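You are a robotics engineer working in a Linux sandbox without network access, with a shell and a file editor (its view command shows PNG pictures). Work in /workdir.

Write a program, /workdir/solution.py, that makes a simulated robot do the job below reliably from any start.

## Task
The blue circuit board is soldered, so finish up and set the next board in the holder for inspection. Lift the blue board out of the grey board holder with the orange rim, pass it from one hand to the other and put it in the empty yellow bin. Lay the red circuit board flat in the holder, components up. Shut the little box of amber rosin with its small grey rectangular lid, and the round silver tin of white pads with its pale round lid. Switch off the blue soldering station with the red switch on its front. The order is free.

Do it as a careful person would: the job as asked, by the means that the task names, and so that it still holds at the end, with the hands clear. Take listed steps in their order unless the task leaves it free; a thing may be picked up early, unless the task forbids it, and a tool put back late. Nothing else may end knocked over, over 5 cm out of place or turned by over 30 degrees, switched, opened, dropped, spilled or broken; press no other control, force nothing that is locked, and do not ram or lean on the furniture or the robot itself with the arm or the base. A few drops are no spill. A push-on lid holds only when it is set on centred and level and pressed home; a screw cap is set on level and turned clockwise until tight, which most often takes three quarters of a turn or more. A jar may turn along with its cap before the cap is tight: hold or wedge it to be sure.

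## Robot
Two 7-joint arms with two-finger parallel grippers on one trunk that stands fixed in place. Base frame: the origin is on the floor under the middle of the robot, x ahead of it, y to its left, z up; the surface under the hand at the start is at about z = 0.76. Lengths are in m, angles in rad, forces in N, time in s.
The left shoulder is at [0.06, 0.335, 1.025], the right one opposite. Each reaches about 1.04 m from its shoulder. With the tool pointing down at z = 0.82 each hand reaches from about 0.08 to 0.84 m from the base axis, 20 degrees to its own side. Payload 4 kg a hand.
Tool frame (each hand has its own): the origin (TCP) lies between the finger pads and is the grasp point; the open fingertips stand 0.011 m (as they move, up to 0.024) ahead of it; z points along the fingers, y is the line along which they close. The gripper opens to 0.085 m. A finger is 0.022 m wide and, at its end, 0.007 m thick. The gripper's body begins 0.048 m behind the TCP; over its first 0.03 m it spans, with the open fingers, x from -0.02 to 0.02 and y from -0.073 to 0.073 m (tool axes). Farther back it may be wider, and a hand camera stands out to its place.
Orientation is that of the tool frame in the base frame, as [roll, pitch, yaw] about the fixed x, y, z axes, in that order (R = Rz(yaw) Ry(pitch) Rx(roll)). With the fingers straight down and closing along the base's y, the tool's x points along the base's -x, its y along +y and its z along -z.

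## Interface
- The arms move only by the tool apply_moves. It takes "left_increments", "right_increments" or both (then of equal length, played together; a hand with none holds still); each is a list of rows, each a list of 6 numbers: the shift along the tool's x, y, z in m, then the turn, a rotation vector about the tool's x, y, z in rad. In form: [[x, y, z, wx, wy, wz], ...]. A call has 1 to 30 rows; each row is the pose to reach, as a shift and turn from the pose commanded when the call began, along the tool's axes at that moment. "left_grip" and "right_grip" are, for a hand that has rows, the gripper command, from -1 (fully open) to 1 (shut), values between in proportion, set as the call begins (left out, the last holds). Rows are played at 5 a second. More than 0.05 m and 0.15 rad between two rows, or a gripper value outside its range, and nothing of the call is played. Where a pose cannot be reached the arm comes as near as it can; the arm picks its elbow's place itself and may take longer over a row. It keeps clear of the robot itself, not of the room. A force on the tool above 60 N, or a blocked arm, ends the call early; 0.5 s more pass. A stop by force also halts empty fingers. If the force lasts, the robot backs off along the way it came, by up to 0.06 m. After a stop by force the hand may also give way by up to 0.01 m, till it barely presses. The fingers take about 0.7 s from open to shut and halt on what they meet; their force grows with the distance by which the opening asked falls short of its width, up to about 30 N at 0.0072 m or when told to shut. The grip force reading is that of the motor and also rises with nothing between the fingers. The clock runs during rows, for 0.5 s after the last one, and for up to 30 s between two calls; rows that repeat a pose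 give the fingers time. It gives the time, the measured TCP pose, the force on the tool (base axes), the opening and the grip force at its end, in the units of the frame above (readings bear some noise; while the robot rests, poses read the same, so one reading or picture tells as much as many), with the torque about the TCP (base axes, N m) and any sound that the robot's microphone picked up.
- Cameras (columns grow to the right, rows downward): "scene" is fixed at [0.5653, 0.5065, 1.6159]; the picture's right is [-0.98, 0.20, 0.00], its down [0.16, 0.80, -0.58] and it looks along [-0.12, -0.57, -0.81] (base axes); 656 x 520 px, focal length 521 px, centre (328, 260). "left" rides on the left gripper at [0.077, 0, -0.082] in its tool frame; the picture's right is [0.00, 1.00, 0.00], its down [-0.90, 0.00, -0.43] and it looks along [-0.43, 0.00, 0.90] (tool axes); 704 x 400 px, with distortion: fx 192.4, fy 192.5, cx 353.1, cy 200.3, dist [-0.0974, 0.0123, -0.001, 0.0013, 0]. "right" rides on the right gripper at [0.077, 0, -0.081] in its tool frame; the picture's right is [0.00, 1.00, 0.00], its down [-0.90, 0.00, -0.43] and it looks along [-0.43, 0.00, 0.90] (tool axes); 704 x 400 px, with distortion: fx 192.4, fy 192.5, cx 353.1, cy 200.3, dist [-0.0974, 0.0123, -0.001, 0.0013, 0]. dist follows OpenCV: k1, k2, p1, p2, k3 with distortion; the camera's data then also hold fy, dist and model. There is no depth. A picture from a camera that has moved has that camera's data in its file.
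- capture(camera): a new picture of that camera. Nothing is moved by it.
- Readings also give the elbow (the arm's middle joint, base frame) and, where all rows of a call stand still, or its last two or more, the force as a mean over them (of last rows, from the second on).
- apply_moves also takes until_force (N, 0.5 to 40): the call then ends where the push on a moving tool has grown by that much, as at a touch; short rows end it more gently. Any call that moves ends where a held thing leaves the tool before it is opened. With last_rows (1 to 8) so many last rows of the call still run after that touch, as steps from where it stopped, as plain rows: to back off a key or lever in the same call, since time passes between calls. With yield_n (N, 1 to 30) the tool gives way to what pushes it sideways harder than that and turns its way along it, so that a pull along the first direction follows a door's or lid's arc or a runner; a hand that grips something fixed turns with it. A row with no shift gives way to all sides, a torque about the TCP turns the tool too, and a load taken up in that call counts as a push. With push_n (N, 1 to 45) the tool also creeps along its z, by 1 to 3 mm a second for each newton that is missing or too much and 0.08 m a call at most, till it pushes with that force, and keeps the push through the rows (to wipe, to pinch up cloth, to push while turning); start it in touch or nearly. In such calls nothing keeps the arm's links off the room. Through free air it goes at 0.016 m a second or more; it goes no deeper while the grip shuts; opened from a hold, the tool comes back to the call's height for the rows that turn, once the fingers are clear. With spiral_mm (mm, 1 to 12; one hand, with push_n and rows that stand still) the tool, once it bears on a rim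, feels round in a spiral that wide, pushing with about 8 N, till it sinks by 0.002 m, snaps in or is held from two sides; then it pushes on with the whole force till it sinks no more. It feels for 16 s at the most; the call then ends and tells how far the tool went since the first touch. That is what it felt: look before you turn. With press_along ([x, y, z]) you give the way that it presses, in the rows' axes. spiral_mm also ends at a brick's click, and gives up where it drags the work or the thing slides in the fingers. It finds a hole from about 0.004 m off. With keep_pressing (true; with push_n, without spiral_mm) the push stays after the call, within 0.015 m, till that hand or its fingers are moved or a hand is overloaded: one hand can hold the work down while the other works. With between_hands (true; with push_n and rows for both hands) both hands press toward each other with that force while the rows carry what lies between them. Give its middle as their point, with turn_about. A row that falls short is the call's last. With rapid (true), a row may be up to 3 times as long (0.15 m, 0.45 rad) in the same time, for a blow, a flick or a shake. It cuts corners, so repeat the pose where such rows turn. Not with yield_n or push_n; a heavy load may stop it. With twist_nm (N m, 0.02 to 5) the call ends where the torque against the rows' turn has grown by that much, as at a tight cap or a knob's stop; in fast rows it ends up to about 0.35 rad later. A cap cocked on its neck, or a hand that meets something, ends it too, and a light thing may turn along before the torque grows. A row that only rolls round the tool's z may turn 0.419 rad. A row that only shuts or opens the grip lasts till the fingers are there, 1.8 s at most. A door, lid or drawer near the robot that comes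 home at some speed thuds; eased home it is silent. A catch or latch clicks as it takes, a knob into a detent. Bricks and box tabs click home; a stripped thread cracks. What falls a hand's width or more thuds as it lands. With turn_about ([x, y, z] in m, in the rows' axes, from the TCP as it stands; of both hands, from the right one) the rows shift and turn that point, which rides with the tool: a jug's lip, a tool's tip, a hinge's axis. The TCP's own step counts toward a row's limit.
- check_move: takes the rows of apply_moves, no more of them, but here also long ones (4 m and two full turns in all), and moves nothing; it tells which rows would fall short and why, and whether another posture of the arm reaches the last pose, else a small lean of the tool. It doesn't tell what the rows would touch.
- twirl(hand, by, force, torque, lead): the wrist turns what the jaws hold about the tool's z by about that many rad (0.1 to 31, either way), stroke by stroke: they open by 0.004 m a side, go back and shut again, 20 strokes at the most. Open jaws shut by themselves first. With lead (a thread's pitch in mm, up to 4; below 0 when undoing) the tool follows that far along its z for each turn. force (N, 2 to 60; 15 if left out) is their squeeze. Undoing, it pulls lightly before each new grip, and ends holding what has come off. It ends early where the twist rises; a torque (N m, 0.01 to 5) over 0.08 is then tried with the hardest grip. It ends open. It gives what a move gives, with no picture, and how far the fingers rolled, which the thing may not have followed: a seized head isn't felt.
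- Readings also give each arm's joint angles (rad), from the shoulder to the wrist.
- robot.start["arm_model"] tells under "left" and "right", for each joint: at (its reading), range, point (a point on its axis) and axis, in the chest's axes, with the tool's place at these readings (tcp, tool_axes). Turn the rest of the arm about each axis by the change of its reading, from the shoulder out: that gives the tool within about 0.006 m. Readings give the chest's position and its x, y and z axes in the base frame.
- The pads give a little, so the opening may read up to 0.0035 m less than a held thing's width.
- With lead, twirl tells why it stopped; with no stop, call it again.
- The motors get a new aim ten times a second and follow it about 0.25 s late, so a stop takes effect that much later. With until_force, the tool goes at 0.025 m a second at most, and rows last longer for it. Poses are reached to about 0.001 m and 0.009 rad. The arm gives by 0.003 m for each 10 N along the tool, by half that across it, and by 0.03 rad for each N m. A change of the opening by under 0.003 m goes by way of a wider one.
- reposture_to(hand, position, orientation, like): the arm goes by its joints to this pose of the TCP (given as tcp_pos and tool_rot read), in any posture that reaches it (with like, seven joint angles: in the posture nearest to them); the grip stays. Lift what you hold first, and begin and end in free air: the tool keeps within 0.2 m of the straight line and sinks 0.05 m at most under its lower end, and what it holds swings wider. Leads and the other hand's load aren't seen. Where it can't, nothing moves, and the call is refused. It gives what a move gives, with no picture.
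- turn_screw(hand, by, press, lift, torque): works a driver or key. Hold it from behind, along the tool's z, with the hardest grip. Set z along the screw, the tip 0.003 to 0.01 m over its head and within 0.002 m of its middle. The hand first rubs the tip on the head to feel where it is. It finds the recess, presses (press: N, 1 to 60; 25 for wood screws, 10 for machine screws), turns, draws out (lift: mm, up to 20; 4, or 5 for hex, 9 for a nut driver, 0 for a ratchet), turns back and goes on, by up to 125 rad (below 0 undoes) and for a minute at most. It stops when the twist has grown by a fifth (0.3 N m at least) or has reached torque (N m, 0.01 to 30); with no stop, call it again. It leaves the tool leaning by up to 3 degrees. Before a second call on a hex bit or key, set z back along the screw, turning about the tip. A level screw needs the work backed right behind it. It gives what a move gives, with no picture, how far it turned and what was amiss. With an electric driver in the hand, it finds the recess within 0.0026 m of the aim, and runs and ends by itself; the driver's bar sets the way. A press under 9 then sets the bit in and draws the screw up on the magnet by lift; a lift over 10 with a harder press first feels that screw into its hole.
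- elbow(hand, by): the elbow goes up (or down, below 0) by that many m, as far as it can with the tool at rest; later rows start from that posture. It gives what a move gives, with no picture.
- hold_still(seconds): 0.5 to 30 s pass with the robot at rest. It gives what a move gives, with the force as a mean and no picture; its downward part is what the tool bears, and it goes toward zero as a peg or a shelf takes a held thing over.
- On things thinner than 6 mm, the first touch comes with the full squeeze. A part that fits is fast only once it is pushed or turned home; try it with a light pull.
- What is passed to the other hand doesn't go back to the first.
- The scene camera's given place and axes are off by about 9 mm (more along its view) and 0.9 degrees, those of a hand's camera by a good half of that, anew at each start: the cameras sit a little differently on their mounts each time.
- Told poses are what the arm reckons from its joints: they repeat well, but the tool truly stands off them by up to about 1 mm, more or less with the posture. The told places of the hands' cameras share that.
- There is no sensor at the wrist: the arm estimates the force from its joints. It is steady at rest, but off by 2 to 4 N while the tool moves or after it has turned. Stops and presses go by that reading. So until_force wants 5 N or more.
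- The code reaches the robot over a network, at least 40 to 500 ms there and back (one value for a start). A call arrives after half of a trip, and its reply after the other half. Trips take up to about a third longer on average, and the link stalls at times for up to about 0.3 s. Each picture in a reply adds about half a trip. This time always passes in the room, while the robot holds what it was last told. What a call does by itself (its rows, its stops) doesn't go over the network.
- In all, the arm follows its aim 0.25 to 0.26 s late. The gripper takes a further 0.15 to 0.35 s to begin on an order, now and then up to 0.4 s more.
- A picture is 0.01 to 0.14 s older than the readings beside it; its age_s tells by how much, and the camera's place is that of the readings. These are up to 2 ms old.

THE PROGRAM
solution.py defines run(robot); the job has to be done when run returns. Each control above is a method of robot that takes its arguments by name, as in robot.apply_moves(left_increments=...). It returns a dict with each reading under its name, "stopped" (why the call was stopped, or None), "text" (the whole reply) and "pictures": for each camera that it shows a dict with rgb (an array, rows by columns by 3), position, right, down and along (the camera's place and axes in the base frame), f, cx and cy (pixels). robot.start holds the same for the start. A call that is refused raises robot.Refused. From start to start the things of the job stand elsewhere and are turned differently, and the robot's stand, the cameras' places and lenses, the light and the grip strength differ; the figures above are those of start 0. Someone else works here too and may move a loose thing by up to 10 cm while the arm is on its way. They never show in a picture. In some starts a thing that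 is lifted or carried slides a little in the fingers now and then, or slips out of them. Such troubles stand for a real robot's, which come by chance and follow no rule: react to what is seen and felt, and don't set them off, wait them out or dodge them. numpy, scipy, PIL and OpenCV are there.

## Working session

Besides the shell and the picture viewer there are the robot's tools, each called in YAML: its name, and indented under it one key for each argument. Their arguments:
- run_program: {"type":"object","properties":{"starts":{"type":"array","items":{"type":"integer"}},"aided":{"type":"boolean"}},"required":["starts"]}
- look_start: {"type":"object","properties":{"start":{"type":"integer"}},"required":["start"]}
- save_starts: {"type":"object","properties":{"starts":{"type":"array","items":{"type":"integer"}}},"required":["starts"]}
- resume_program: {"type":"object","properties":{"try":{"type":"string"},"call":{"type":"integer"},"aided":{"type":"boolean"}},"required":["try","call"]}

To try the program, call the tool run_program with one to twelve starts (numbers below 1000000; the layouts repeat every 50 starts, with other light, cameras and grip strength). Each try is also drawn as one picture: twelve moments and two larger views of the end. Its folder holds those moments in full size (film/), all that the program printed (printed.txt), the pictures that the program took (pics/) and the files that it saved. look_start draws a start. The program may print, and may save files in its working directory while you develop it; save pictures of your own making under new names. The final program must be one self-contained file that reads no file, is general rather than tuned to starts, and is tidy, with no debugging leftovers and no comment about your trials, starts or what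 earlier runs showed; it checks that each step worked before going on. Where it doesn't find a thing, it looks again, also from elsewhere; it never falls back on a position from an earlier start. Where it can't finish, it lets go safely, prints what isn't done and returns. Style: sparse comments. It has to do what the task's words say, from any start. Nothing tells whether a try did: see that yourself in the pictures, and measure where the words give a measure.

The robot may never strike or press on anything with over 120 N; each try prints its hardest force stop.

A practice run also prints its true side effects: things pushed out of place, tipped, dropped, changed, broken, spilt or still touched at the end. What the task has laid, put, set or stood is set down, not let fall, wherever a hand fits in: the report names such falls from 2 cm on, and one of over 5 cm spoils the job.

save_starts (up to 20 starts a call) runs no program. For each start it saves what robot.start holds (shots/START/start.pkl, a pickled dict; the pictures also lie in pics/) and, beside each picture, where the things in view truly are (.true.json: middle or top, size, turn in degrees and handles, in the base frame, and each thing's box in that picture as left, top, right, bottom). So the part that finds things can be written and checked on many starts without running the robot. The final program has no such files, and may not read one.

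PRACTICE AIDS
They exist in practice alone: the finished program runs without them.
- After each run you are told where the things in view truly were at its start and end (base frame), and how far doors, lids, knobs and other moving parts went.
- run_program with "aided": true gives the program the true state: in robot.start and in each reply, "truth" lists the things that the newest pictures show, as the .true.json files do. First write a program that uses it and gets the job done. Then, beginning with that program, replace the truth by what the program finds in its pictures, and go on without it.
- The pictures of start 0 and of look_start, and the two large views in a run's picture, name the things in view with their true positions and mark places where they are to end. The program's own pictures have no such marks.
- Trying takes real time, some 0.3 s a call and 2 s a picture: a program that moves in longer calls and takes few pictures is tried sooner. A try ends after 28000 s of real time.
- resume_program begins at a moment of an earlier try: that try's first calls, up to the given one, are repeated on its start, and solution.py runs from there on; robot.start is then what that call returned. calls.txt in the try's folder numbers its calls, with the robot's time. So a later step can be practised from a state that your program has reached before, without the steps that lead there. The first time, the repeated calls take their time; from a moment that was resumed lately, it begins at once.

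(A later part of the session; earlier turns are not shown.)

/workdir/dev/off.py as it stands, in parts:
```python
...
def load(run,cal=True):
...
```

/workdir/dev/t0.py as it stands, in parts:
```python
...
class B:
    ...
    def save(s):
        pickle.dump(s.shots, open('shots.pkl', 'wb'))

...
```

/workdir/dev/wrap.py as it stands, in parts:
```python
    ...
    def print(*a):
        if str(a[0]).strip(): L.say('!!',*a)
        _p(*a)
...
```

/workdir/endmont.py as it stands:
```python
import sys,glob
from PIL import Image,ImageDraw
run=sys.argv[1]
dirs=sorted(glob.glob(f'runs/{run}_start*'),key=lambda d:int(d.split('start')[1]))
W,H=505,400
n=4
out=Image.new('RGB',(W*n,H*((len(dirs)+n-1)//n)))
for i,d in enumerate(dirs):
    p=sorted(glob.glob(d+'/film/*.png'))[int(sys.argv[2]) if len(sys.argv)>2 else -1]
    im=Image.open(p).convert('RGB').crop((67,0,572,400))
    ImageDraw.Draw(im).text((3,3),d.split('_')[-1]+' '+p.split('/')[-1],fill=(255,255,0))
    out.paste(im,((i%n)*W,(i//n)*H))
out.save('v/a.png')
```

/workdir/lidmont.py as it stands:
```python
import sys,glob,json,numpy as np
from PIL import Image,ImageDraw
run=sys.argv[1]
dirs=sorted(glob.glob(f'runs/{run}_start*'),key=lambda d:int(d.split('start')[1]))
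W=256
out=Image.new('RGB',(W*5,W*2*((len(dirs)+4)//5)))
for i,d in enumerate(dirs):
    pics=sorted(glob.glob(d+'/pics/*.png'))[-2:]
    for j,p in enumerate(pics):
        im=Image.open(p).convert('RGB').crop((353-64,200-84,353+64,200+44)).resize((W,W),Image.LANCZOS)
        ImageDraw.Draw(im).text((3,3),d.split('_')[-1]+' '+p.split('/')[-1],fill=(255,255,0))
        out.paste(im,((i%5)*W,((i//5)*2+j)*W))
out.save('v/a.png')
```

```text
truly, at the end (base frame, m): blue power board middle [0.435, 0.251, 0.769], turned 169.0 degrees; yellow parts bin middle [0.418, 0.254, 0.79], turned -12.0 degrees; salvaged circuit board middle [0.58, 0.07, 0.779], turned -90.0 degrees; board holder bed top [0.58, 0.07, 0.774], turned -90.0 degrees; rosin box middle [0.667, -0.078, 0.766], turned 38.0 degrees; alcohol pad tin middle [0.323, -0.011, 0.771], turned -21.0 degrees; soldering station switch middle [0.743, 0.084, 0.801], turned to -12.0 degrees (shut -12.0, open 12.0); memory module middle [0.354, -0.391, 0.786], turned -96.0 degrees; laptop middle [0.383, -0.384, 0.78], turned -96.0 degrees; memory module middle [0.344, -0.39, 0.782], turned -96.0 degrees; solder reel middle [0.45, 0.463, 0.793], turned -90.0 degrees; pad plus key middle [0.37, 0.55, 0.778], slid to -0.0 (shut 0.0, open 0.003); pad minus key middle [0.399, 0.55, 0.778], slid to -0.0 (shut 0.0, open 0.003); pad enter key middle [0.332, 0.55, 0.777], slid to -0.0 (shut 0.0, open 0.003); pad six key middle [0.361, 0.569, 0.777], slid to -0.0 (shut 0.0, open 0.003); pad nine key middle [0.38, 0.569, 0.778], slid to -0.0 (shut 0.0, open 0.003)
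truly, parts that move: soldering station switch turns from -12 (shut) to 12 (open) degrees: 12 at the start, -12 to 12 on the way, -12 at the end; laptop fan wheel turns from 0 (shut) to 360 (open) degrees: 0 at the start, 0 to 0 on the way, 0 at the end; battery lock slider slides from 0 (shut) to 3 (open) mm: 0 at the start, 0 to 0 on the way, 0 at the end; laptop lid turns from 0 (shut) to 130 (open) degrees: -0 at the start, -0 to -0 on the way, -0 at the end; mouse main button slides from 0 (shut) to 1 (open) mm: -0 at the start, -0 to -0 on the way, -0 at the end; mouse menu button slides from 0 (shut) to 1 (open) mm: -0 at the start, -0 to -0 on the way, -0 at the end; pad minus key slides from 0 (shut) to 3 (open) mm: -0 at the start, -0 to -0 on the way, -0 at the end; pad plus key slides from 0 (shut) to 3 (open) mm: -0 at the start, -0 to -0 on the way, -0 at the end

start 256: the program ran to its end; ended at 535 s after 322 calls; force stops 0; side effects: none; picture: runs/042_start256/film.png
truly, at the start (base frame, m): blue power board middle [0.58, 0.07, 0.779], turned -90.0 degrees; yellow parts bin middle [0.391, 0.297, 0.79], turned -74.0 degrees; salvaged circuit board middle [0.397, -0.024, 0.765], turned -66.0 degrees; board holder bed top [0.58, 0.07, 0.774], turned -90.0 degrees; rosin box middle [0.637, -0.407, 0.766], turned -22.0 degrees; alcohol pad tin middle [0.45, 0.108, 0.771], turned 77.0 degrees; soldering station switch middle [0.743, 0.084, 0.803], turned to 12.0 degrees (shut -12.0, open 12.0); laptop fan wheel middle [0.349, -0.254, 0.785], turned to 0.0 degrees (shut 0.0, open 360.0); battery lock slider middle [0.309, -0.231, 0.791], slid to 0.0 (shut 0.0, open 0.003); drive caddy middle [0.466, -0.294, 0.785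], turned -96.0 degrees; card reader middle [0.526, -0.19, 0.764], turned 77.0 degrees; alcohol tin lid middle [0.32, 0.07, 0.761], turned -90.0 degrees; dust brush middle [0.524, 0.008, 0.765], turned 90.0 degrees; board holder middle [0.58, 0.07, 0.77], turned -90.0 degrees; iron cord middle [0.62, 0.195, 0.771]; memory module middle [0.354, -0.391, 0.786], turned -96.0 degrees
truly, at the end (base frame, m): blue power board middle [0.38, 0.284, 0.769], turned 51.0 degrees; yellow parts bin middle [0.391, 0.297, 0.79], turned -74.0 degrees; salvaged circuit board middle [0.58, 0.067, 0.779], turned 90.0 degrees; board holder bed top [0.58, 0.07, 0.774], turned -90.0 degrees; rosin box middle [0.639, -0.408, 0.766], turned -22.0 degrees; alcohol pad tin middle [0.45, 0.108, 0.771], turned 77.0 degrees; soldering station switch middle [0.743, 0.084, 0.801], turned to -12.0 degrees (shut -12.0, open 12.0); memory module middle [0.354, -0.391, 0.786], turned -96.0 degrees; laptop middle [0.383, -0.384, 0.78], turned -96.0 degrees; memory module middle [0.344, -0.39, 0.782], turned -96.0 degrees; laptop lid middle [0.384, -0.384, 0.764], turned to -0.0 degrees (shut 0.0, open 130.0); drive caddy middle [0.466, -0.294, 0.785], turned -96.0 degrees; mouse main button middle [0.542, -0.499, 0.779], slid to -0.0 (shut 0.0, open 0.001); laptop fan wheel middle [0.349, -0.254, 0.785], turned to 0.0 degrees (shut 0.0, open 360.0); mouse menu button middle [0.567, -0.504, 0.779], slid to -0.0 (shut 0.0, open 0.001); computer mouse middle [0.549, -0.528, 0.774], turned -102.0 degrees
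truly, parts that move: soldering station switch turns from -12 (shut) to 12 (open) degrees: 12 at the start, -12 to 12 on the way, -12 at the end; laptop fan wheel turns from 0 (shut) to 360 (open) degrees: 0 at the start, 0 to 0 on the way, 0 at the end; battery lock slider slides from 0 (shut) to 3 (open) mm: 0 at the start, 0 to 0 on the way, 0 at the end; laptop lid turns from 0 (shut) to 130 (open) degrees: -0 at the start, -0 to -0 on the way, -0 at the end; mouse main button slides from 0 (shut) to 1 (open) mm: -0 at the start, -0 to -0 on the way, -0 at the end; mouse menu button slides from 0 (shut) to 1 (open) mm: -0 at the start, -0 to -0 on the way, -0 at the end; pad minus key slides from 0 (shut) to 3 (open) mm: -0 at the start, -0 to -0 on the way, -0 at the end; pad plus key slides from 0 (shut) to 3 (open) mm: -0 at the start, -0 to -0 on the way, -0 at the end

start 258: the program ran to its end; ended at 547 s after 310 calls; force stops 0; side effects: none; picture: runs/042_start258/film.png
truly, at the start (base frame, m): blue power board middle [0.58, 0.12, 0.779], turned -90.0 degrees; yellow parts bin middle [0.339, 0.321, 0.79], turned 98.0 degrees; salvaged circuit board middle [0.361, -0.034, 0.765], turned 164.0 degrees; board holder bed top [0.58, 0.12, 0.774], turned -90.0 degrees; rosin box middle [0.553, -0.182, 0.766], turned -70.0 degrees; alcohol pad tin middle [0.313, 0.2, 0.771], turned -174.0 degrees; soldering station switch middle [0.743, 0.134, 0.803], turned to 12.0 degrees (shut -12.0, open 12.0); solder reel middle [0.45, 0.513, 0.793], turned -90.0 degrees; card reader middle [0.526, -0.14, 0.764], turned 77.0 degrees; rechargeable cell middle [0.566, 0.364, 0.767], turned -82.0 degrees; rechargeable cell middle [0.578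, 0.331, 0.767], turned -113.0 degrees; hard drive middle [0.568, 0.446, 0.764], turned -11.0 degrees; laptop fan wheel middle [0.349, -0.204, 0.785], turned to 0.0 degrees (shut 0.0, open 360.0); battery lock slider middle [0.309, -0.181, 0.791], slid to 0.0 (shut 0.0, open 0.003); drive caddy middle [0.466, -0.244, 0.785], turned -96.0 degrees; dust brush middle [0.524, 0.058, 0.765], turned 90.0 degrees
truly, at the end (base frame, m): blue power board middle [0.339, 0.325, 0.769], turned 98.0 degrees; yellow parts bin middle [0.339, 0.321, 0.79], turned 98.0 degrees; salvaged circuit board middle [0.58, 0.121, 0.779], turned -90.0 degrees; board holder bed top [0.58, 0.12, 0.774], turned -90.0 degrees; rosin box middle [0.555, -0.182, 0.766], turned -70.0 degrees; alcohol pad tin middle [0.313, 0.201, 0.771], turned -174.0 degrees; soldering station switch middle [0.743, 0.134, 0.801], turned to -12.0 degrees (shut -12.0, open 12.0); solder reel middle [0.45, 0.513, 0.793], turned -90.0 degrees; memory module middle [0.354, -0.341, 0.786], turned -96.0 degrees; laptop middle [0.383, -0.334, 0.78], turned -96.0 degrees; memory module middle [0.344, -0.34, 0.782], turned -96.0 degrees; laptop lid middle [0.384, -0.334, 0.764], turned to -0.0 degrees (shut 0.0, open 130.0); mouse main button middle [0.542, -0.449, 0.779], slid to -0.0 (shut 0.0, open 0.001); computer mouse middle [0.549, -0.478, 0.774], turned -102.0 degrees; mouse menu button middle [0.567, -0.454, 0.779], slid to -0.0 (shut 0.0, open 0.001); drive caddy middle [0.466, -0.244, 0.785], turned -96.0 degrees
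truly, parts that move: soldering station switch turns from -12 (shut) to 12 (open) degrees: 12 at the start, -12 to 12 on the way, -12 at the end; laptop fan wheel turns from 0 (shut) to 360 (open) degrees: 0 at the start, 0 to 0 on the way, 0 at the end; battery lock slider slides from 0 (shut) to 3 (open) mm: 0 at the start, 0 to 0 on the way, 0 at the end; laptop lid turns from 0 (shut) to 130 (open) degrees: -0 at the start, -0 to -0 on the way, -0 at the end; mouse main button slides from 0 (shut) to 1 (open) mm: -0 at the start, -0 to -0 on the way, -0 at the end; mouse menu button slides from 0 (shut) to 1 (open) mm: -0 at the start, -0 to -0 on the way, -0 at the end; pad minus key slides from 0 (shut) to 3 (open) mm: -0 at the start, -0 to -0 on the way, -0 at the end; pad plus key slides from 0 (shut) to 3 (open) mm: -0 at the start, -0 to -0 on the way, -0 at the end

start 261: the program ran to its end; ended at 478 s after 309 calls; force stops 0; side effects: none; picture: runs/042_start261/film.png
truly, at the start (base frame, m): blue power board middle [0.58, 0.17, 0.779], turned -90.0 degrees; yellow parts bin middle [0.414, 0.335, 0.79], turned 176.0 degrees; salvaged circuit board middle [0.42, 0.063, 0.765], turned -86.0 degrees; board holder bed top [0.58, 0.17, 0.774], turned -90.0 degrees; rosin box middle [0.609, -0.071, 0.766], turned -150.0 degrees; alcohol pad tin middle [0.394, 0.169, 0.771], turned 104.0 degrees; soldering station switch middle [0.743, 0.184, 0.803], turned to 12.0 degrees (shut -12.0, open 12.0); drive caddy middle [0.466, -0.194, 0.785], turned -96.0 degrees; laptop fan wheel middle [0.349, -0.154, 0.785], turned to 0.0 degrees (shut 0.0, open 360.0); battery lock slider middle [0.309, -0.131, 0.791], slid to 0.0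 (shut 0.0, open 0.003); card reader middle [0.526, -0.09, 0.764], turned 77.0 degrees; rechargeable cell middle [0.578, 0.381, 0.767], turned -113.0 degrees; rechargeable cell middle [0.566, 0.414, 0.767], turned -82.0 degrees; soldering iron middle [0.706, 0.34, 0.803], turned -90.0 degrees; memory module middle [0.354, -0.291, 0.786], turned -96.0 degrees; iron cord middle [0.62, 0.295, 0.771]
truly, at the end (base frame, m): blue power board middle [0.414, 0.337, 0.769], turned 88.0 degrees; yellow parts bin middle [0.414, 0.335, 0.79], turned 176.0 degrees; salvaged circuit board middle [0.58, 0.172, 0.779], turned -90.0 degrees; board holder bed top [0.58, 0.17, 0.774], turned -90.0 degrees; rosin box middle [0.611, -0.07, 0.766], turned -150.0 degrees; alcohol pad tin middle [0.395, 0.169, 0.771], turned 104.0 degrees; soldering station switch middle [0.743, 0.184, 0.801], turned to -12.0 degrees (shut -12.0, open 12.0); solder reel middle [0.45, 0.563, 0.793], turned -90.0 degrees; laptop middle [0.383, -0.284, 0.78], turned -96.0 degrees; memory module middle [0.354, -0.291, 0.786], turned -96.0 degrees; memory module middle [0.344, -0.29, 0.782], turned -96.0 degrees; mouse main button middle [0.542, -0.399, 0.779], slid to -0.0 (shut 0.0, open 0.001); computer mouse middle [0.549, -0.428, 0.774], turned -102.0 degrees; pad plus key middle [0.37, 0.65, 0.778], slid to -0.0 (shut 0.0, open 0.003); pad minus key middle [0.399, 0.65, 0.778], slid to -0.0 (shut 0.0, open 0.003); pad enter key middle [0.332, 0.65, 0.777], slid to -0.0 (shut 0.0, open 0.003)
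truly, parts that move: soldering station switch turns from -12 (shut) to 12 (open) degrees: 12 at the start, -12 to 12 on the way, -12 at the end; laptop fan wheel turns from 0 (shut) to 360 (open) degrees: 0 at the start, 0 to 0 on the way, 0 at the end; battery lock slider slides from 0 (shut) to 3 (open) mm: 0 at the start, 0 to 0 on the way, 0 at the end; laptop lid turns from 0 (shut) to 130 (open) degrees: -0 at the start, -0 to -0 on the way, -0 at the end; mouse main button slides from 0 (shut) to 1 (open) mm: -0 at the start, -0 to -0 on the way, -0 at the end; mouse menu button slides from 0 (shut) to 1 (open) mm: -0 at the start, -0 to -0 on the way, -0 at the end; pad plus key slides from 0 (shut) to 3 (open) mm: -0 at the start, -0 to -0 on the way, -0 at the end; pad minus key slides from 0 (shut) to 3 (open) mm: -0 at the start, -0 to -0 on the way, -0 at the end

start 264: the program ran to its end; ended at 569 s after 312 calls; force stops 0; side effects: none; picture: runs/042_start264/film.png
truly, at the start (base frame, m): blue power board middle [0.58, 0.12, 0.779], turned -90.0 degrees; yellow parts bin middle [0.443, 0.24, 0.79], turned 4.0 degrees; salvaged circuit board middle [0.326, 0.008, 0.765], turned 9.0 degrees; board holder bed top [0.58, 0.12, 0.774], turned -90.0 degrees; rosin box middle [0.623, -0.154, 0.766], turned -145.0 degrees; alcohol pad tin middle [0.417, 0.079, 0.771], turned 96.0 degrees; soldering station switch middle [0.743, 0.134, 0.803], turned to 12.0 degrees (shut -12.0, open 12.0); drive caddy middle [0.466, -0.244, 0.785], turned -96.0 degrees; laptop fan wheel middle [0.349, -0.204, 0.785], turned to 0.0 degrees (shut 0.0, open 360.0); battery lock slider middle [0.309, -0.181, 0.791], slid to 0.0 (shut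 0.0, open 0.003); alcohol tin lid middle [0.32, 0.12, 0.761], turned -90.0 degrees; dust brush middle [0.524, 0.058, 0.765], turned 90.0 degrees; board holder middle [0.58, 0.12, 0.77], turned -90.0 degrees; card reader middle [0.526, -0.14, 0.764], turned 77.0 degrees; iron cord middle [0.62, 0.245, 0.771]; memory module middle [0.354, -0.341, 0.786], turned -96.0 degrees
truly, at the end (base frame, m): blue power board middle [0.441, 0.24, 0.769], turned -175.0 degrees; yellow parts bin middle [0.443, 0.24, 0.79], turned 4.0 degrees; salvaged circuit board middle [0.58, 0.12, 0.779], turned -90.0 degrees; board holder bed top [0.58, 0.12, 0.774], turned -90.0 degrees; rosin box middle [0.625, -0.154, 0.766], turned -145.0 degrees; alcohol pad tin middle [0.417, 0.08, 0.771], turned 96.0 degrees; soldering station switch middle [0.743, 0.134, 0.801], turned to -12.0 degrees (shut -12.0, open 12.0); solder reel middle [0.45, 0.513, 0.793], turned -90.0 degrees; memory module middle [0.354, -0.341, 0.786], turned -96.0 degrees; laptop middle [0.383, -0.334, 0.78], turned -96.0 degrees; memory module middle [0.344, -0.34, 0.782], turned -96.0 degrees; laptop lid middle [0.384, -0.334, 0.764], turned to -0.0 degrees (shut 0.0, open 130.0); mouse main button middle [0.542, -0.449, 0.779], slid to -0.0 (shut 0.0, open 0.001); computer mouse middle [0.549, -0.478, 0.774], turned -102.0 degrees; mouse menu button middle [0.567, -0.454, 0.779], slid to -0.0 (shut 0.0, open 0.001); drive caddy middle [0.466, -0.244, 0.785], turned -96.0 degrees
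truly, parts that move: soldering station switch turns from -12 (shut) to 12 (open) degrees: 12 at the start, -12 to 12 on the way, -12 at the end; laptop fan wheel turns from 0 (shut) to 360 (open) degrees: 0 at the start, 0 to 0 on the way, 0 at the end; battery lock slider slides from 0 (shut) to 3 (open) mm: 0 at the start, 0 to 0 on the way, 0 at the end; laptop lid turns from 0 (shut) to 130 (open) degrees: -0 at the start, -0 to -0 on the way, -0 at the end; mouse main button slides from 0 (shut) to 1 (open) mm: -0 at the start, -0 to -0 on the way, -0 at the end; mouse menu button slides from 0 (shut) to 1 (open) mm: -0 at the start, -0 to -0 on the way, -0 at the end; pad plus key slides from 0 (shut) to 3 (open) mm: -0 at the start, -0 to -0 on the way, -0 at the end; pad minus key slides from 0 (shut) to 3 (open) mm: -0 at the start, -0 to -0 on the way, -0 at the end

start 265: the program ran to its end; ended at 585 s after 314 calls; force stops 0; side effects: none; picture: runs/042_start265/film.png
truly, at the start (base frame, m): blue power board middle [0.58, 0.07, 0.779], turned -90.0 degrees; yellow parts bin middle [0.413, 0.215, 0.79], turned -85.0 degrees; salvaged circuit board middle [0.41, -0.053, 0.765], turned 25.0 degrees; board holder bed top [0.58, 0.07, 0.774], turned -90.0 degrees; rosin box middle [0.607, -0.192, 0.766], turned -131.0 degrees; alcohol pad tin middle [0.308, -0.053, 0.771], turned 46.0 degrees; soldering station switch middle [0.743, 0.084, 0.803], turned to 12.0 degrees (shut -12.0, open 12.0); laptop fan wheel middle [0.349, -0.254, 0.785], turned to 0.0 degrees (shut 0.0, open 360.0); battery lock slider middle [0.309, -0.231, 0.791], slid to 0.0 (shut 0.0, open 0.003); drive caddy middle [0.466, -0.294, 0.785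], turned -96.0 degrees; card reader middle [0.526, -0.19, 0.764], turned 77.0 degrees; dust brush middle [0.524, 0.008, 0.765], turned 90.0 degrees; alcohol tin lid middle [0.32, 0.07, 0.761], turned -90.0 degrees; board holder middle [0.58, 0.07, 0.77], turned -90.0 degrees; memory module middle [0.354, -0.391, 0.786], turned -96.0 degrees; iron cord middle [0.62, 0.195, 0.771]
truly, at the end (base frame, m): blue power board middle [0.413, 0.216, 0.769], turned 96.0 degrees; yellow parts bin middle [0.413, 0.215, 0.79], turned -85.0 degrees; salvaged circuit board middle [0.58, 0.07, 0.779], turned 90.0 degrees; board holder bed top [0.58, 0.07, 0.774], turned -90.0 degrees; rosin box middle [0.608, -0.192, 0.766], turned -132.0 degrees; alcohol pad tin middle [0.308, -0.053, 0.771], turned 46.0 degrees; soldering station switch middle [0.743, 0.084, 0.801], turned to -11.9 degrees (shut -12.0, open 12.0); memory module middle [0.354, -0.391, 0.786], turned -96.0 degrees; laptop middle [0.383, -0.384, 0.78], turned -96.0 degrees; memory module middle [0.344, -0.39, 0.782], turned -96.0 degrees; laptop lid middle [0.384, -0.384, 0.764], turned to -0.0 degrees (shut 0.0, open 130.0); drive caddy middle [0.466, -0.294, 0.785], turned -96.0 degrees; mouse main button middle [0.542, -0.499, 0.779], slid to -0.0 (shut 0.0, open 0.001); laptop fan wheel middle [0.349, -0.254, 0.785], turned to 0.0 degrees (shut 0.0, open 360.0); mouse menu button middle [0.567, -0.504, 0.779], slid to -0.0 (shut 0.0, open 0.001); computer mouse middle [0.549, -0.528, 0.774], turned -102.0 degrees
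truly, parts that move: soldering station switch turns from -12 (shut) to 12 (open) degrees: 12 at the start, -12 to 12 on the way, -11.9 at the end; laptop fan wheel turns from 0 (shut) to 360 (open) degrees: 0 at the start, 0 to 0 on the way, 0 at the end; battery lock slider slides from 0 (shut) to 3 (open) mm: 0 at the start, 0 to 0 on the way, 0 at the end; laptop lid turns from 0 (shut) to 130 (open) degrees: -0 at the start, -0 to -0 on the way, -0 at the end; mouse main button slides from 0 (shut) to 1 (open) mm: -0 at the start, -0 to -0 on the way, -0 at the end; mouse menu button slides from 0 (shut) to 1 (open) mm: -0 at the start, -0 to -0 on the way, -0 at the end; pad minus key slides from 0 (shut) to 3 (open) mm: -0 at the start, -0 to -0 on the way, -0 at the end; pad plus key slides from 0 (shut) to 3 (open) mm: -0 at the start, -0 to -0 on the way, -0 at the end

start 266: the program ran to its end; ended at 495 s after 315 calls; force stops 0; side effects: none; picture: runs/042_start266/film.png
truly, at the start (base frame, m): blue power board middle [0.53, 0.12, 0.779], turned -90.0 degrees; yellow parts bin middle [0.367, 0.28, 0.79], turned 129.0 degrees; salvaged circuit board middle [0.351, 0.056, 0.765], turned 76.0 degrees; board holder bed top [0.53, 0.12, 0.774], turned -90.0 degrees; rosin box middle [0.586, -0.245, 0.766], turned -100.0 degrees; alcohol pad tin middle [0.25, 0.013, 0.771], turned 107.0 degrees; soldering station switch middle [0.693, 0.134, 0.803], turned to 12.0 degrees (shut -12.0, open 12.0); rechargeable cell middle [0.516, 0.364, 0.767], turned -82.0 degrees; hard drive middle [0.518, 0.446, 0.764], turned -11.0 degrees; rechargeable cell middle [0.528, 0.331, 0.767], turned -113.0 degrees; soldering iron middle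 [0.656, 0.29, 0.803], turned -90.0 degrees; card reader middle [0.476, -0.14, 0.764], turned 77.0 degrees; brass wool middle [0.64, 0.363, 0.779], slid to -0.0 (shut 0.0, open 0.011); solder reel middle [0.4, 0.513, 0.793], turned -90.0 degrees; cell charger middle [0.63, 0.44, 0.776], turned -90.0 degrees; brass wool tip cleaner middle [0.64, 0.363, 0.773], turned -90.0 degrees
truly, at the end (base frame, m): blue power board middle [0.369, 0.278, 0.769], turned -49.0 degrees; yellow parts bin middle [0.367, 0.28, 0.79], turned 129.0 degrees; salvaged circuit board middle [0.53, 0.12, 0.779], turned 90.0 degrees; board holder bed top [0.53, 0.12, 0.774], turned -90.0 degrees; rosin box middle [0.587, -0.245, 0.766], turned -99.0 degrees; alcohol pad tin middle [0.25, 0.013, 0.771], turned 107.0 degrees; soldering station switch middle [0.693, 0.134, 0.801], turned to -12.0 degrees (shut -12.0, open 12.0); solder reel middle [0.4, 0.513, 0.793], turned -90.0 degrees; laptop middle [0.333, -0.334, 0.78], turned -96.0 degrees; mouse main button middle [0.492, -0.449, 0.779], slid to -0.0 (shut 0.0, open 0.001); memory module middle [0.304, -0.341, 0.786], turned -96.0 degrees; pad minus key middle [0.349, 0.6, 0.778], slid to -0.0 (shut 0.0, open 0.003); memory module middle [0.294, -0.34, 0.782], turned -96.0 degrees; computer mouse middle [0.499, -0.478, 0.774], turned -102.0 degrees; mouse menu button middle [0.517, -0.454, 0.779], slid to -0.0 (shut 0.0, open 0.001); pad plus key middle [0.32, 0.6, 0.778], slid to -0.0 (shut 0.0, open 0.003)
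truly, parts that move: soldering station switch turns from -12 (shut) to 12 (open) degrees: 12 at the start, -12 to 12 on the way, -12 at the end; brass wool slides from 0 (shut) to 11 (open) mm: -0 at the start, -0 to -0 on the way, -0 at the end; laptop fan wheel turns from 0 (shut) to 360 (open) degrees: 0 at the start, 0 to 0 on the way, 0 at the end; laptop lid turns from 0 (shut) to 130 (open) degrees: -0 at the start, -0 to -0 on the way, -0 at the end; mouse main button slides from 0 (shut) to 1 (open) mm: -0 at the start, -0 to -0 on the way, -0 at the end; mouse menu button slides from 0 (shut) to 1 (open) mm: -0 at the start, -0 to -0 on the way, -0 at the end; pad minus key slides from 0 (shut) to 3 (open) mm: -0 at the start, -0 to -0 on the way, -0 at the end; pad plus key slides from 0 (shut) to 3 (open) mm: -0 at the start, -0 to -0 on the way, -0 at the end

start 269: the program ran to its end; ended at 534 s after 338 calls; force stops 0; side effects: none; picture: runs/042_start269/film.png
truly, at the start (base frame, m): blue power board middle [0.53, 0.17, 0.779], turned -90.0 degrees; yellow parts bin middle [0.324, 0.311, 0.79], turned -46.0 degrees; salvaged circuit board middle [0.411, 0.009, 0.765], turned 82.0 degrees; board holder bed top [0.53, 0.17, 0.774], turned -90.0 degrees; rosin box middle [0.563, -0.313, 0.766], turned 164.0 degrees; alcohol pad tin middle [0.267, 0.094, 0.771], turned -98.0 degrees; soldering station switch middle [0.693, 0.184, 0.803], turned to 12.0 degrees (shut -12.0, open 12.0); ashtray collar middle [0.67, -0.261, 0.847], turned -102.0 degrees; drive caddy middle [0.416, -0.194, 0.785], turned -96.0 degrees; monitor panel middle [0.746, -0.293, 0.95], turned to -0.0 degrees (shut 0.0, open 15.0); rosin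 box lid middle [0.54, -0.18, 0.762], turned -90.0 degrees; cup ashtray middle [0.67, -0.261, 0.805], turned -102.0 degrees; board holder middle [0.53, 0.17, 0.77], turned -90.0 degrees; card reader middle [0.476, -0.09, 0.764], turned 77.0 degrees; iron cord middle [0.57, 0.295, 0.771]; soldering iron middle [0.656, 0.34, 0.803], turned -90.0 degrees
truly, at the end (base frame, m): blue power board middle [0.293, 0.393, 0.769], turned -45.0 degrees; yellow parts bin middle [0.295, 0.391, 0.79], turned -45.0 degrees; salvaged circuit board middle [0.53, 0.169, 0.779], turned 90.0 degrees; board holder bed top [0.53, 0.17, 0.774], turned -90.0 degrees; rosin box middle [0.565, -0.313, 0.766], turned 164.0 degrees; alcohol pad tin middle [0.267, 0.094, 0.771], turned -98.0 degrees; soldering station switch middle [0.693, 0.184, 0.801], turned to -12.0 degrees (shut -12.0, open 12.0); solder reel middle [0.4, 0.563, 0.793], turned -90.0 degrees; mouse main button middle [0.492, -0.399, 0.779], slid to -0.0 (shut 0.0, open 0.001); computer mouse middle [0.499, -0.428, 0.774], turned -102.0 degrees; mouse wheel middle [0.504, -0.403, 0.776], turned to 0.0 degrees (shut 0.0, open 360.0); blue memory bundle middle [0.506, -0.539, 0.785], turned -114.0 degrees; mouse menu button middle [0.517, -0.404, 0.779], slid to -0.0 (shut 0.0, open 0.001); laptop middle [0.333, -0.284, 0.78], turned -96.0 degrees; memory module middle [0.304, -0.291, 0.786], turned -96.0 degrees; green memory bundle middle [0.52, -0.515, 0.77], turned -126.0 degrees
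truly, parts that move: soldering station switch turns from -12 (shut) to 12 (open) degrees: 12 at the start, -12 to 12 on the way, -12 at the end; monitor panel turns from 0 (shut) to 15 (open) degrees: -0 at the start, -0 to -0 on the way, -0 at the end; mouse main button slides from 0 (shut) to 1 (open) mm: -0 at the start, -0 to -0 on the way, -0 at the end; mouse menu button slides from 0 (shut) to 1 (open) mm: -0 at the start, -0 to -0 on the way, -0 at the end; mouse wheel turns from 0 (shut) to 360 (open) degrees: 0 at the start, 0 to 0 on the way, 0 at the end; laptop lid turns from 0 (shut) to 130 (open) degrees: -0 at the start, -0 to -0 on the way, -0 at the end; laptop fan wheel turns from 0 (shut) to 360 (open) degrees: 0 at the start, 0 to 0 on the way, 0 at the end; battery lock slider slides from 0 (shut) to 3 (open) mm: 0 at the start, 0 to 0 on the way, 0 at the end
put the blue board in the bin: the yellow bin is no longer where it was
put the blue board in the bin: the blue board was not brought to the bin's floor
put the blue board in the bin: the blue board was not brought to the bin's floor

start 272: the program ran to its end; ended at 613 s after 335 calls; force stops 0; side effects: none; picture: runs/042_start272/film.png
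truly, at the start (base frame, m): blue power board middle [0.58, 0.12, 0.779], turned -90.0 degrees; yellow parts bin middle [0.348, 0.294, 0.79], turned -112.0 degrees; salvaged circuit board middle [0.439, 0.069, 0.765], turned 96.0 degrees; board holder bed top [0.58, 0.12, 0.774], turned -90.0 degrees; rosin box middle [0.612, -0.375, 0.766], turned -148.0 degrees; alcohol pad tin middle [0.289, -0.015, 0.771], turned -106.0 degrees; soldering station switch middle [0.743, 0.134, 0.803], turned to 12.0 degrees (shut -12.0, open 12.0); rechargeable cell middle [0.578, 0.331, 0.767], turned -113.0 degrees; drive caddy middle [0.466, -0.244, 0.785], turned -96.0 degrees; laptop fan wheel middle [0.349, -0.204, 0.785], turned to 0.0 degrees (shut 0.0, open 360.0); battery lock slider middle [0.309, -0.181, 0.791], slid to 0.0 (shut 0.0, open 0.003); rechargeable cell middle [0.566, 0.364, 0.767], turned -82.0 degrees; iron cord middle [0.62, 0.245, 0.771]; soldering iron middle [0.706, 0.29, 0.803], turned -90.0 degrees; card reader middle [0.526, -0.14, 0.764], turned 77.0 degrees; board holder middle [0.58, 0.12, 0.77], turned -90.0 degrees
truly, at the end (base frame, m): blue power board middle [0.347, 0.292, 0.769], turned -112.0 degrees; yellow parts bin middle [0.348, 0.294, 0.79], turned -112.0 degrees; salvaged circuit board middle [0.58, 0.119, 0.779], turned 90.0 degrees; board holder bed top [0.58, 0.12, 0.774], turned -90.0 degrees; rosin box middle [0.614, -0.374, 0.766], turned -149.0 degrees; alcohol pad tin middle [0.289, -0.015, 0.771], turned -106.0 degrees; soldering station switch middle [0.743, 0.134, 0.801], turned to -12.0 degrees (shut -12.0, open 12.0); solder reel middle [0.45, 0.513, 0.793], turned -90.0 degrees; memory module middle [0.354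, -0.341, 0.786], turned -96.0 degrees; laptop middle [0.383, -0.334, 0.78], turned -96.0 degrees; memory module middle [0.344, -0.34, 0.782], turned -96.0 degrees; laptop lid middle [0.384, -0.334, 0.764], turned to -0.0 degrees (shut 0.0, open 130.0); mouse main button middle [0.542, -0.449, 0.779], slid to -0.0 (shut 0.0, open 0.001); computer mouse middle [0.549, -0.478, 0.774], turned -102.0 degrees; mouse menu button middle [0.567, -0.454, 0.779], slid to -0.0 (shut 0.0, open 0.001); drive caddy middle [0.466, -0.244, 0.785], turned -96.0 degrees
truly, parts that move: soldering station switch turns from -12 (shut) to 12 (open) degrees: 12 at the start, -12 to 12 on the way, -12 at the end; laptop fan wheel turns from 0 (shut) to 360 (open) degrees: 0 at the start, 0 to 0 on the way, 0 at the end; battery lock slider slides from 0 (shut) to 3 (open) mm: 0 at the start, 0 to 0 on the way, 0 at the end; laptop lid turns from 0 (shut) to 130 (open) degrees: -0 at the start, -0 to -0 on the way, -0 at the end; mouse main button slides from 0 (shut) to 1 (open) mm: -0 at the start, -0 to -0 on the way, -0 at the end; mouse menu button slides from 0 (shut) to 1 (open) mm: -0 at the start, -0 to -0 on the way, -0 at the end; pad plus key slides from 0 (shut) to 3 (open) mm: -0 at the start, -0 to -0 on the way, -0 at the end; pad minus key slides from 0 (shut) to 3 (open) mm: -0 at the start, -0 to -0 on the way, -0 at the end
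shut the tin: the fingers missed the tin lid
```

```bash
cd /workdir && python3 endmont.py 042 && cp v/a.png v/e.png && python3 lidmont.py 042 && sed -n 150,235p runs/042_start269/calls.txt | tr '\n' ';' ; ls runs/042_start269/pics/*.png | xargs -n1 basename | tr '\n' ' '; ls runs/042_start269/film
```

```text
150 254.7 s apply_moves;151 255.7 s apply_moves;152 257.5 s apply_moves;153 258.9 s apply_moves;154 260.5 s apply_moves;155 261.5 s apply_moves;156 263.3 s reposture_to;157 265.2 s reposture_to;158 267.1 s reposture_to;159 268.8 s reposture_to;160 270.6 s reposture_to;161 272.4 s reposture_to;162 274.2 s reposture_to;163 276.0 s reposture_to;164 277.0 s apply_moves;165 277.1 s capture;166 281.3 s reposture_to;167 282.9 s reposture_to;168 284.8 s reposture_to;169 286.6 s reposture_to;170 287.8 s apply_moves;171 287.9 s capture;172 288.8 s capture;173 291.9 s apply_moves;174 294.2 s apply_moves;175 295.9 s apply_moves;176 297.3 s apply_moves;177 298.7 s apply_moves;178 299.9 s apply_moves;179 302.2 s reposture_to;180 304.6 s reposture_to;181 307.1 s reposture_to;182 309.5 s reposture_to;183 312.0 s reposture_to;184 313.7 s apply_moves;185 315.9 s reposture_to;186 317.9 s reposture_to;187 319.9 s reposture_to;188 321.9 s reposture_to;189 323.9 s reposture_to;190 325.8 s reposture_to;191 327.6 s reposture_to;192 329.4 s reposture_to;193 331.2 s reposture_to;194 332.9 s reposture_to;195 334.1 s apply_moves;196 334.2 s capture;197 336.9 s apply_moves;198 338.9 s reposture_to;199 339.9 s apply_moves;200 340.0 s capture;201 342.5 s apply_moves;202 343.5 s reposture_to;203 344.5 s apply_moves;204 347.7 s apply_moves;205 349.2 s apply_moves;206 350.1 s reposture_to;207 351.2 s apply_moves;208 351.3 s capture;209 353.7 s apply_moves;210 354.6 s reposture_to;211 355.8 s apply_moves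;212 359.3 s apply_moves;213 360.8 s apply_moves;214 361.7 s reposture_to;215 362.7 s apply_moves;216 362.8 s capture;217 365.1 s apply_moves;218 366.8 s reposture_to;219 367.8 s apply_moves;220 371.0 s apply_moves;221 372.8 s apply_moves;222 374.6 s apply_moves;223 376.2 s apply_moves;224 377.6 s apply_moves;225 378.7 s apply_moves;226 380.1 s reposture_to;227 383.3 s reposture_to;228 384.9 s apply_moves;229 385.0 s capture;230 386.3 s reposture_to;231 387.3 s apply_moves;232 387.4 s capture;233 389.6 s reposture_to;234 391.1 s reposture_to;235 392.8 s reposture_to;000_left.png 000_right.png 000_scene.png 017_right.png 021_right.png 024_right.png 029_right.png 033_right.png 038_right.png 042_right.png 047_right.png 065_left.png 068_left.png 072_left.png 075_left.png 079_left.png 084_left.png 088_left.png 092_left.png 100_left.png 104_left.png 113_left.png 130_right.png 133_right.png 136_right.png 148_right.png 161_right.png 164_right.png 170_right.png 173_right.png 176_right.png 195_right.png 202_right.png 203_left.png 230_left.png 234_left.png 243_left.png 251_left.png 265_left.png 269_left.png 278_left.png 281_left.png 284_left.png 295_left.png 299_left.png 312_left.png 315_left.png 328_left.png 331_left.png 342_right.png 345_right.png 348_right.png 362_right.png 374_right.png 377_right.png 00_0s.png
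01_23s.png
02_48s.png
03_70s.png
04_94s.png
05_151s.png
06_182s.png
07_227s.png
08_281s.png
09_349s.png
10_432s.png
11_534s.png
```

View /workdir/runs/042_start269/film.png

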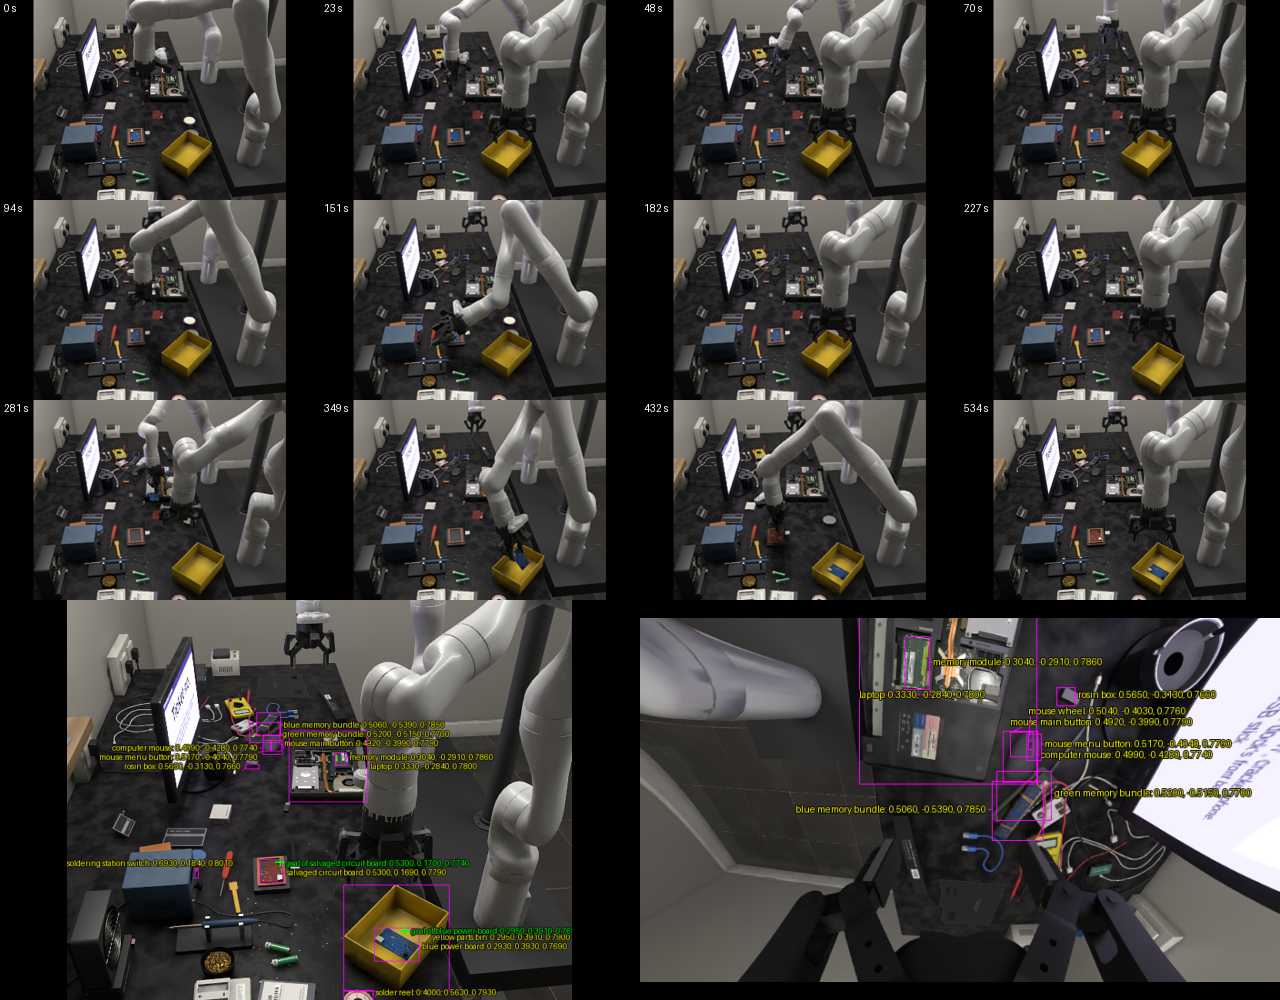

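```bash
cd /workdir && cp v/a.png v/l.png && python3 -c "
from PIL import Image
import json
o=Image.new('RGB',(1408,800))
for i,n in enumerate((230,234,243,251)):
    o.paste(Image.open(f'runs/042_start269/pics/{n}_left.png'),((i%2)*704,(i//2)*400))
    j=json.load(open(f'runs/042_start269/pics/{n}_left.json'));print(j['position'],j['along'],j['right'])
o.save('v/a.png')"; sed -n 163,290p solution.py; sed -n 786,816p solution.py
```

```text
[0.3127, 0.3223, 0.9762] [0.0329, -0.0312, -0.9989] [0.7189, 0.6951, 0.0021]
[0.2935, 0.4209, 0.9738] [-0.0679, -0.1326, -0.9889] [0.7747, 0.6175, -0.136]
[0.2909, 0.4263, 0.9744] [-0.0458, -0.1748, -0.9835] [0.7678, 0.6237, -0.1466]
[0.2938, 0.424, 0.9757] [-0.0655, -0.1646, -0.9842] [0.7538, 0.6381, -0.1569]
class Hand:
    def __init__(self, robot, side, readings):
        self.robot, self.side, self.readings = robot, side, readings
        chest = shift(*readings["chest position"])
        chest[:3, :3] = np.array(readings["chest axes"]).T
        self.chain = Chain(readings["arm_model"][side], chest)
        self.aim = self.pose
        self.mount = np.zeros(6)
        self.heard = []
        self.survey = []
        self.load = self.held = self.held_width = None

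    @property
    def pose(self):
        frame = shift(*self.readings[self.side + "_tcp_pos"])
        frame[:3, :3] = Rotation.from_euler("xyz", self.readings[self.side + "_tool_rot"]).as_matrix()
        return frame

    @property
    def width(self):
        return self.readings[self.side + "_width"]

    @property
    def angles(self):
        return np.array(self.readings[self.side + "_joint angles"])

    @property
    def load_points(self):
        return at(self.held, self.load.hull) if self.load else np.zeros((0, 3))

    def call(self, control, **arguments):
        try:
            reply = getattr(self.robot, control)(**arguments)
        except self.robot.Refused as refusal:
            raise Setback(f"{control} was refused: {refusal}") from refusal
        self.readings.update(reply)
        self.heard += [line for line in reply["text"].splitlines() if line.startswith("heard")]
        return reply

    def play(self, frames, opening=None, **options):
        """Run through the poses, one a row. Returns why the robot stopped early, or None."""
        if opening is not None:
            options[self.side + "_grip"] = float(np.clip(1 - 2 * opening / 0.085, -1, 1))
        for first in range(0, len(frames), 30):
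            part = frames[first:first + 30]
            options[self.side + "_increments"] = [six_of(inv(self.aim) @ frame).tolist() for frame in part]
            stopped = self.call("apply_moves", **options)["stopped"]
            self.aim = part[-1] if not stopped and self.is_at(part[-1], 0.002) else self.pose
            if stopped or self.aim is not part[-1]:
                return stopped
        return None

    def is_at(self, frame, within):
        miss = six_of(inv(frame) @ self.pose)
        return norm(miss[:3]) < within and norm(miss[3:]) < 12 * within

    def line(self, goal, step, swing=0.13, begin=None):
        begin, end = self.chain.split(self.aim if begin is None else begin), self.chain.split(goal)
        wound = self.chain.heading(self.aim) + PI + self.angles[6] * self.chain.axes[6, 2]
        begin[5] = wound + wrap(begin[5] - wound)
        rows = int(max(norm((end - begin)[:3]) / step, norm((end - begin)[3:]) / swing)) + 1
        return [shift(*p[:3]) @ turn(*p[3:5]) @ turn(z=p[5]) @ FLIP for p in np.linspace(begin, end, rows + 1)[1:]]

    def move(self, goal, step=0.03, opening=None, swing=0.13):
        stopped = self.play(self.line(goal, step, swing) + [goal], opening)
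        for within in (0.002, 0.004, 0.004):
            if not stopped and not self.is_at(goal, within):
                stopped = self.play(self.line(goal, step) + [goal])
        if stopped or not self.is_at(goal, 0.004):
            raise Setback(f"the {self.side} hand did not arrive ({stopped or 'out of reach'})")

    def settle(self, goal):
        """Move there, then cancel what the joints' friction leaves over by coming down anew."""
        self.move(goal, 0.015)
        for _ in range(2):
            miss = (at(goal, (0, 0, 0.02)) - at(self.pose, (0, 0, 0.02)))[:2]
            if norm(miss) > 0.0005:
                self.play([shift(*miss, z) @ self.aim for z in (0.008, 0.008, 0.004, 0, 0)])

    def feel(self, goal, force=5, step=0.002):
        """Move slowly toward the goal; true if something was touched on the way."""
        return self.play(self.line(goal, step, 0.03), until_force=force) is not None

    def land(self, goal, beyond):
        """Feel down till the load bears. The force jumps as the arm sets off, so an early touch is tried again."""
        for force in (5, 8):
            if not self.feel(shift(z=-beyond) @ goal, force, 0.0013) or self.pose[2, 3] < goal[2, 3] + 0.002:
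                break

    def grip(self, opening):
        self.play([self.aim] * 3, opening)
        return self.width

    def press(self, force):
        self.play([self.aim] * 8, push_n=force)

    def take_posture(self, goal, angles):
        try:
            stopped = self.call("reposture_to", hand=self.side, position=at(goal).tolist(), like=angles.tolist(),
                                orientation=Rotation.from_matrix(goal[:3, :3]).as_euler("xyz").tolist())["stopped"]
        except Setback:
            return False
        self.aim = self.pose if stopped else goal
        if stopped:
            raise Setback(f"the {self.side} hand was stopped: {stopped}")
        return True

    def reposture(self, goal, stray):
        """Go by the joints to the usual posture, unless the tool would stray too far from the line."""
        angles = self.chain.solve(goal)
        if angles is None:
            return False
        halfway = self.chain.forward((angles + self.angles) / 2)[0]
        return norm(at(halfway - (goal + self.pose) / 2)) <= stray and self.take_posture(goal, angles)

    def swing(self, goal):
        """A long move through free air, in stretches that keep the posture from drifting."""
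        for frame in self.line(goal, 0.13, 0.45):
            if not self.reposture(frame, 0.02):
                self.move(frame)

    def reaches(self, *frames):
        return all(self.chain.solve(frame) is not None for frame in frames)


# ---------------------------------------------------------------- cameras

class View:
    def in_bin(self, pose):
        return BIN in self.places and (abs(at(inv(self.places[BIN]) @ pose)[:2]) < BIN.half).all()

    def fits_in_bin(self, points):
        local = at(inv(self.places[BIN]), points)
        inside = (abs(local[:, :2]) < BIN.half - 0.011).all(1)
        return (local[:, 2] > np.where(inside, BIN_FLOOR - 1e-4, BIN.top + 0.006)).all()

    def recognise(self, views, thing, middle, half, askew=False):
        """Search the views for the thing and note its place. Returns its pose, or None."""
        levels = (BED, BIN_FLOOR * self.in_bin(shift(*middle))) if thing is BLUE else (0.0,)
        tries = [(z, LYING) for z in levels]
        if askew and thing in CARRIED:
            tries += [(z, ASKEW) for z in (0.005, 0.014, 0.023, 0.032)]
        pose, share = None, 0.0
        for z, slack in tries:
            found, matching = search(views, thing, shift(*middle, TABLE + z), half, slack)
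            matching -= 0.07 * (slack is ASKEW)
            if matching > share:
                pose, share = found, matching
            if share > 0.86:
                break
        if share < thing.sure:
            return None
        if thing is DRIVER and thing in self.places:
            pose = pose @ turn(z=PI if pose[:, 0] @ self.places[thing][:, 0] < 0 else 0)
        elif thing in (BLUE, RED, DRIVER):
            pose = right_way_round(views, thing, pose)
        self.places[thing] = pose
        return pose
```

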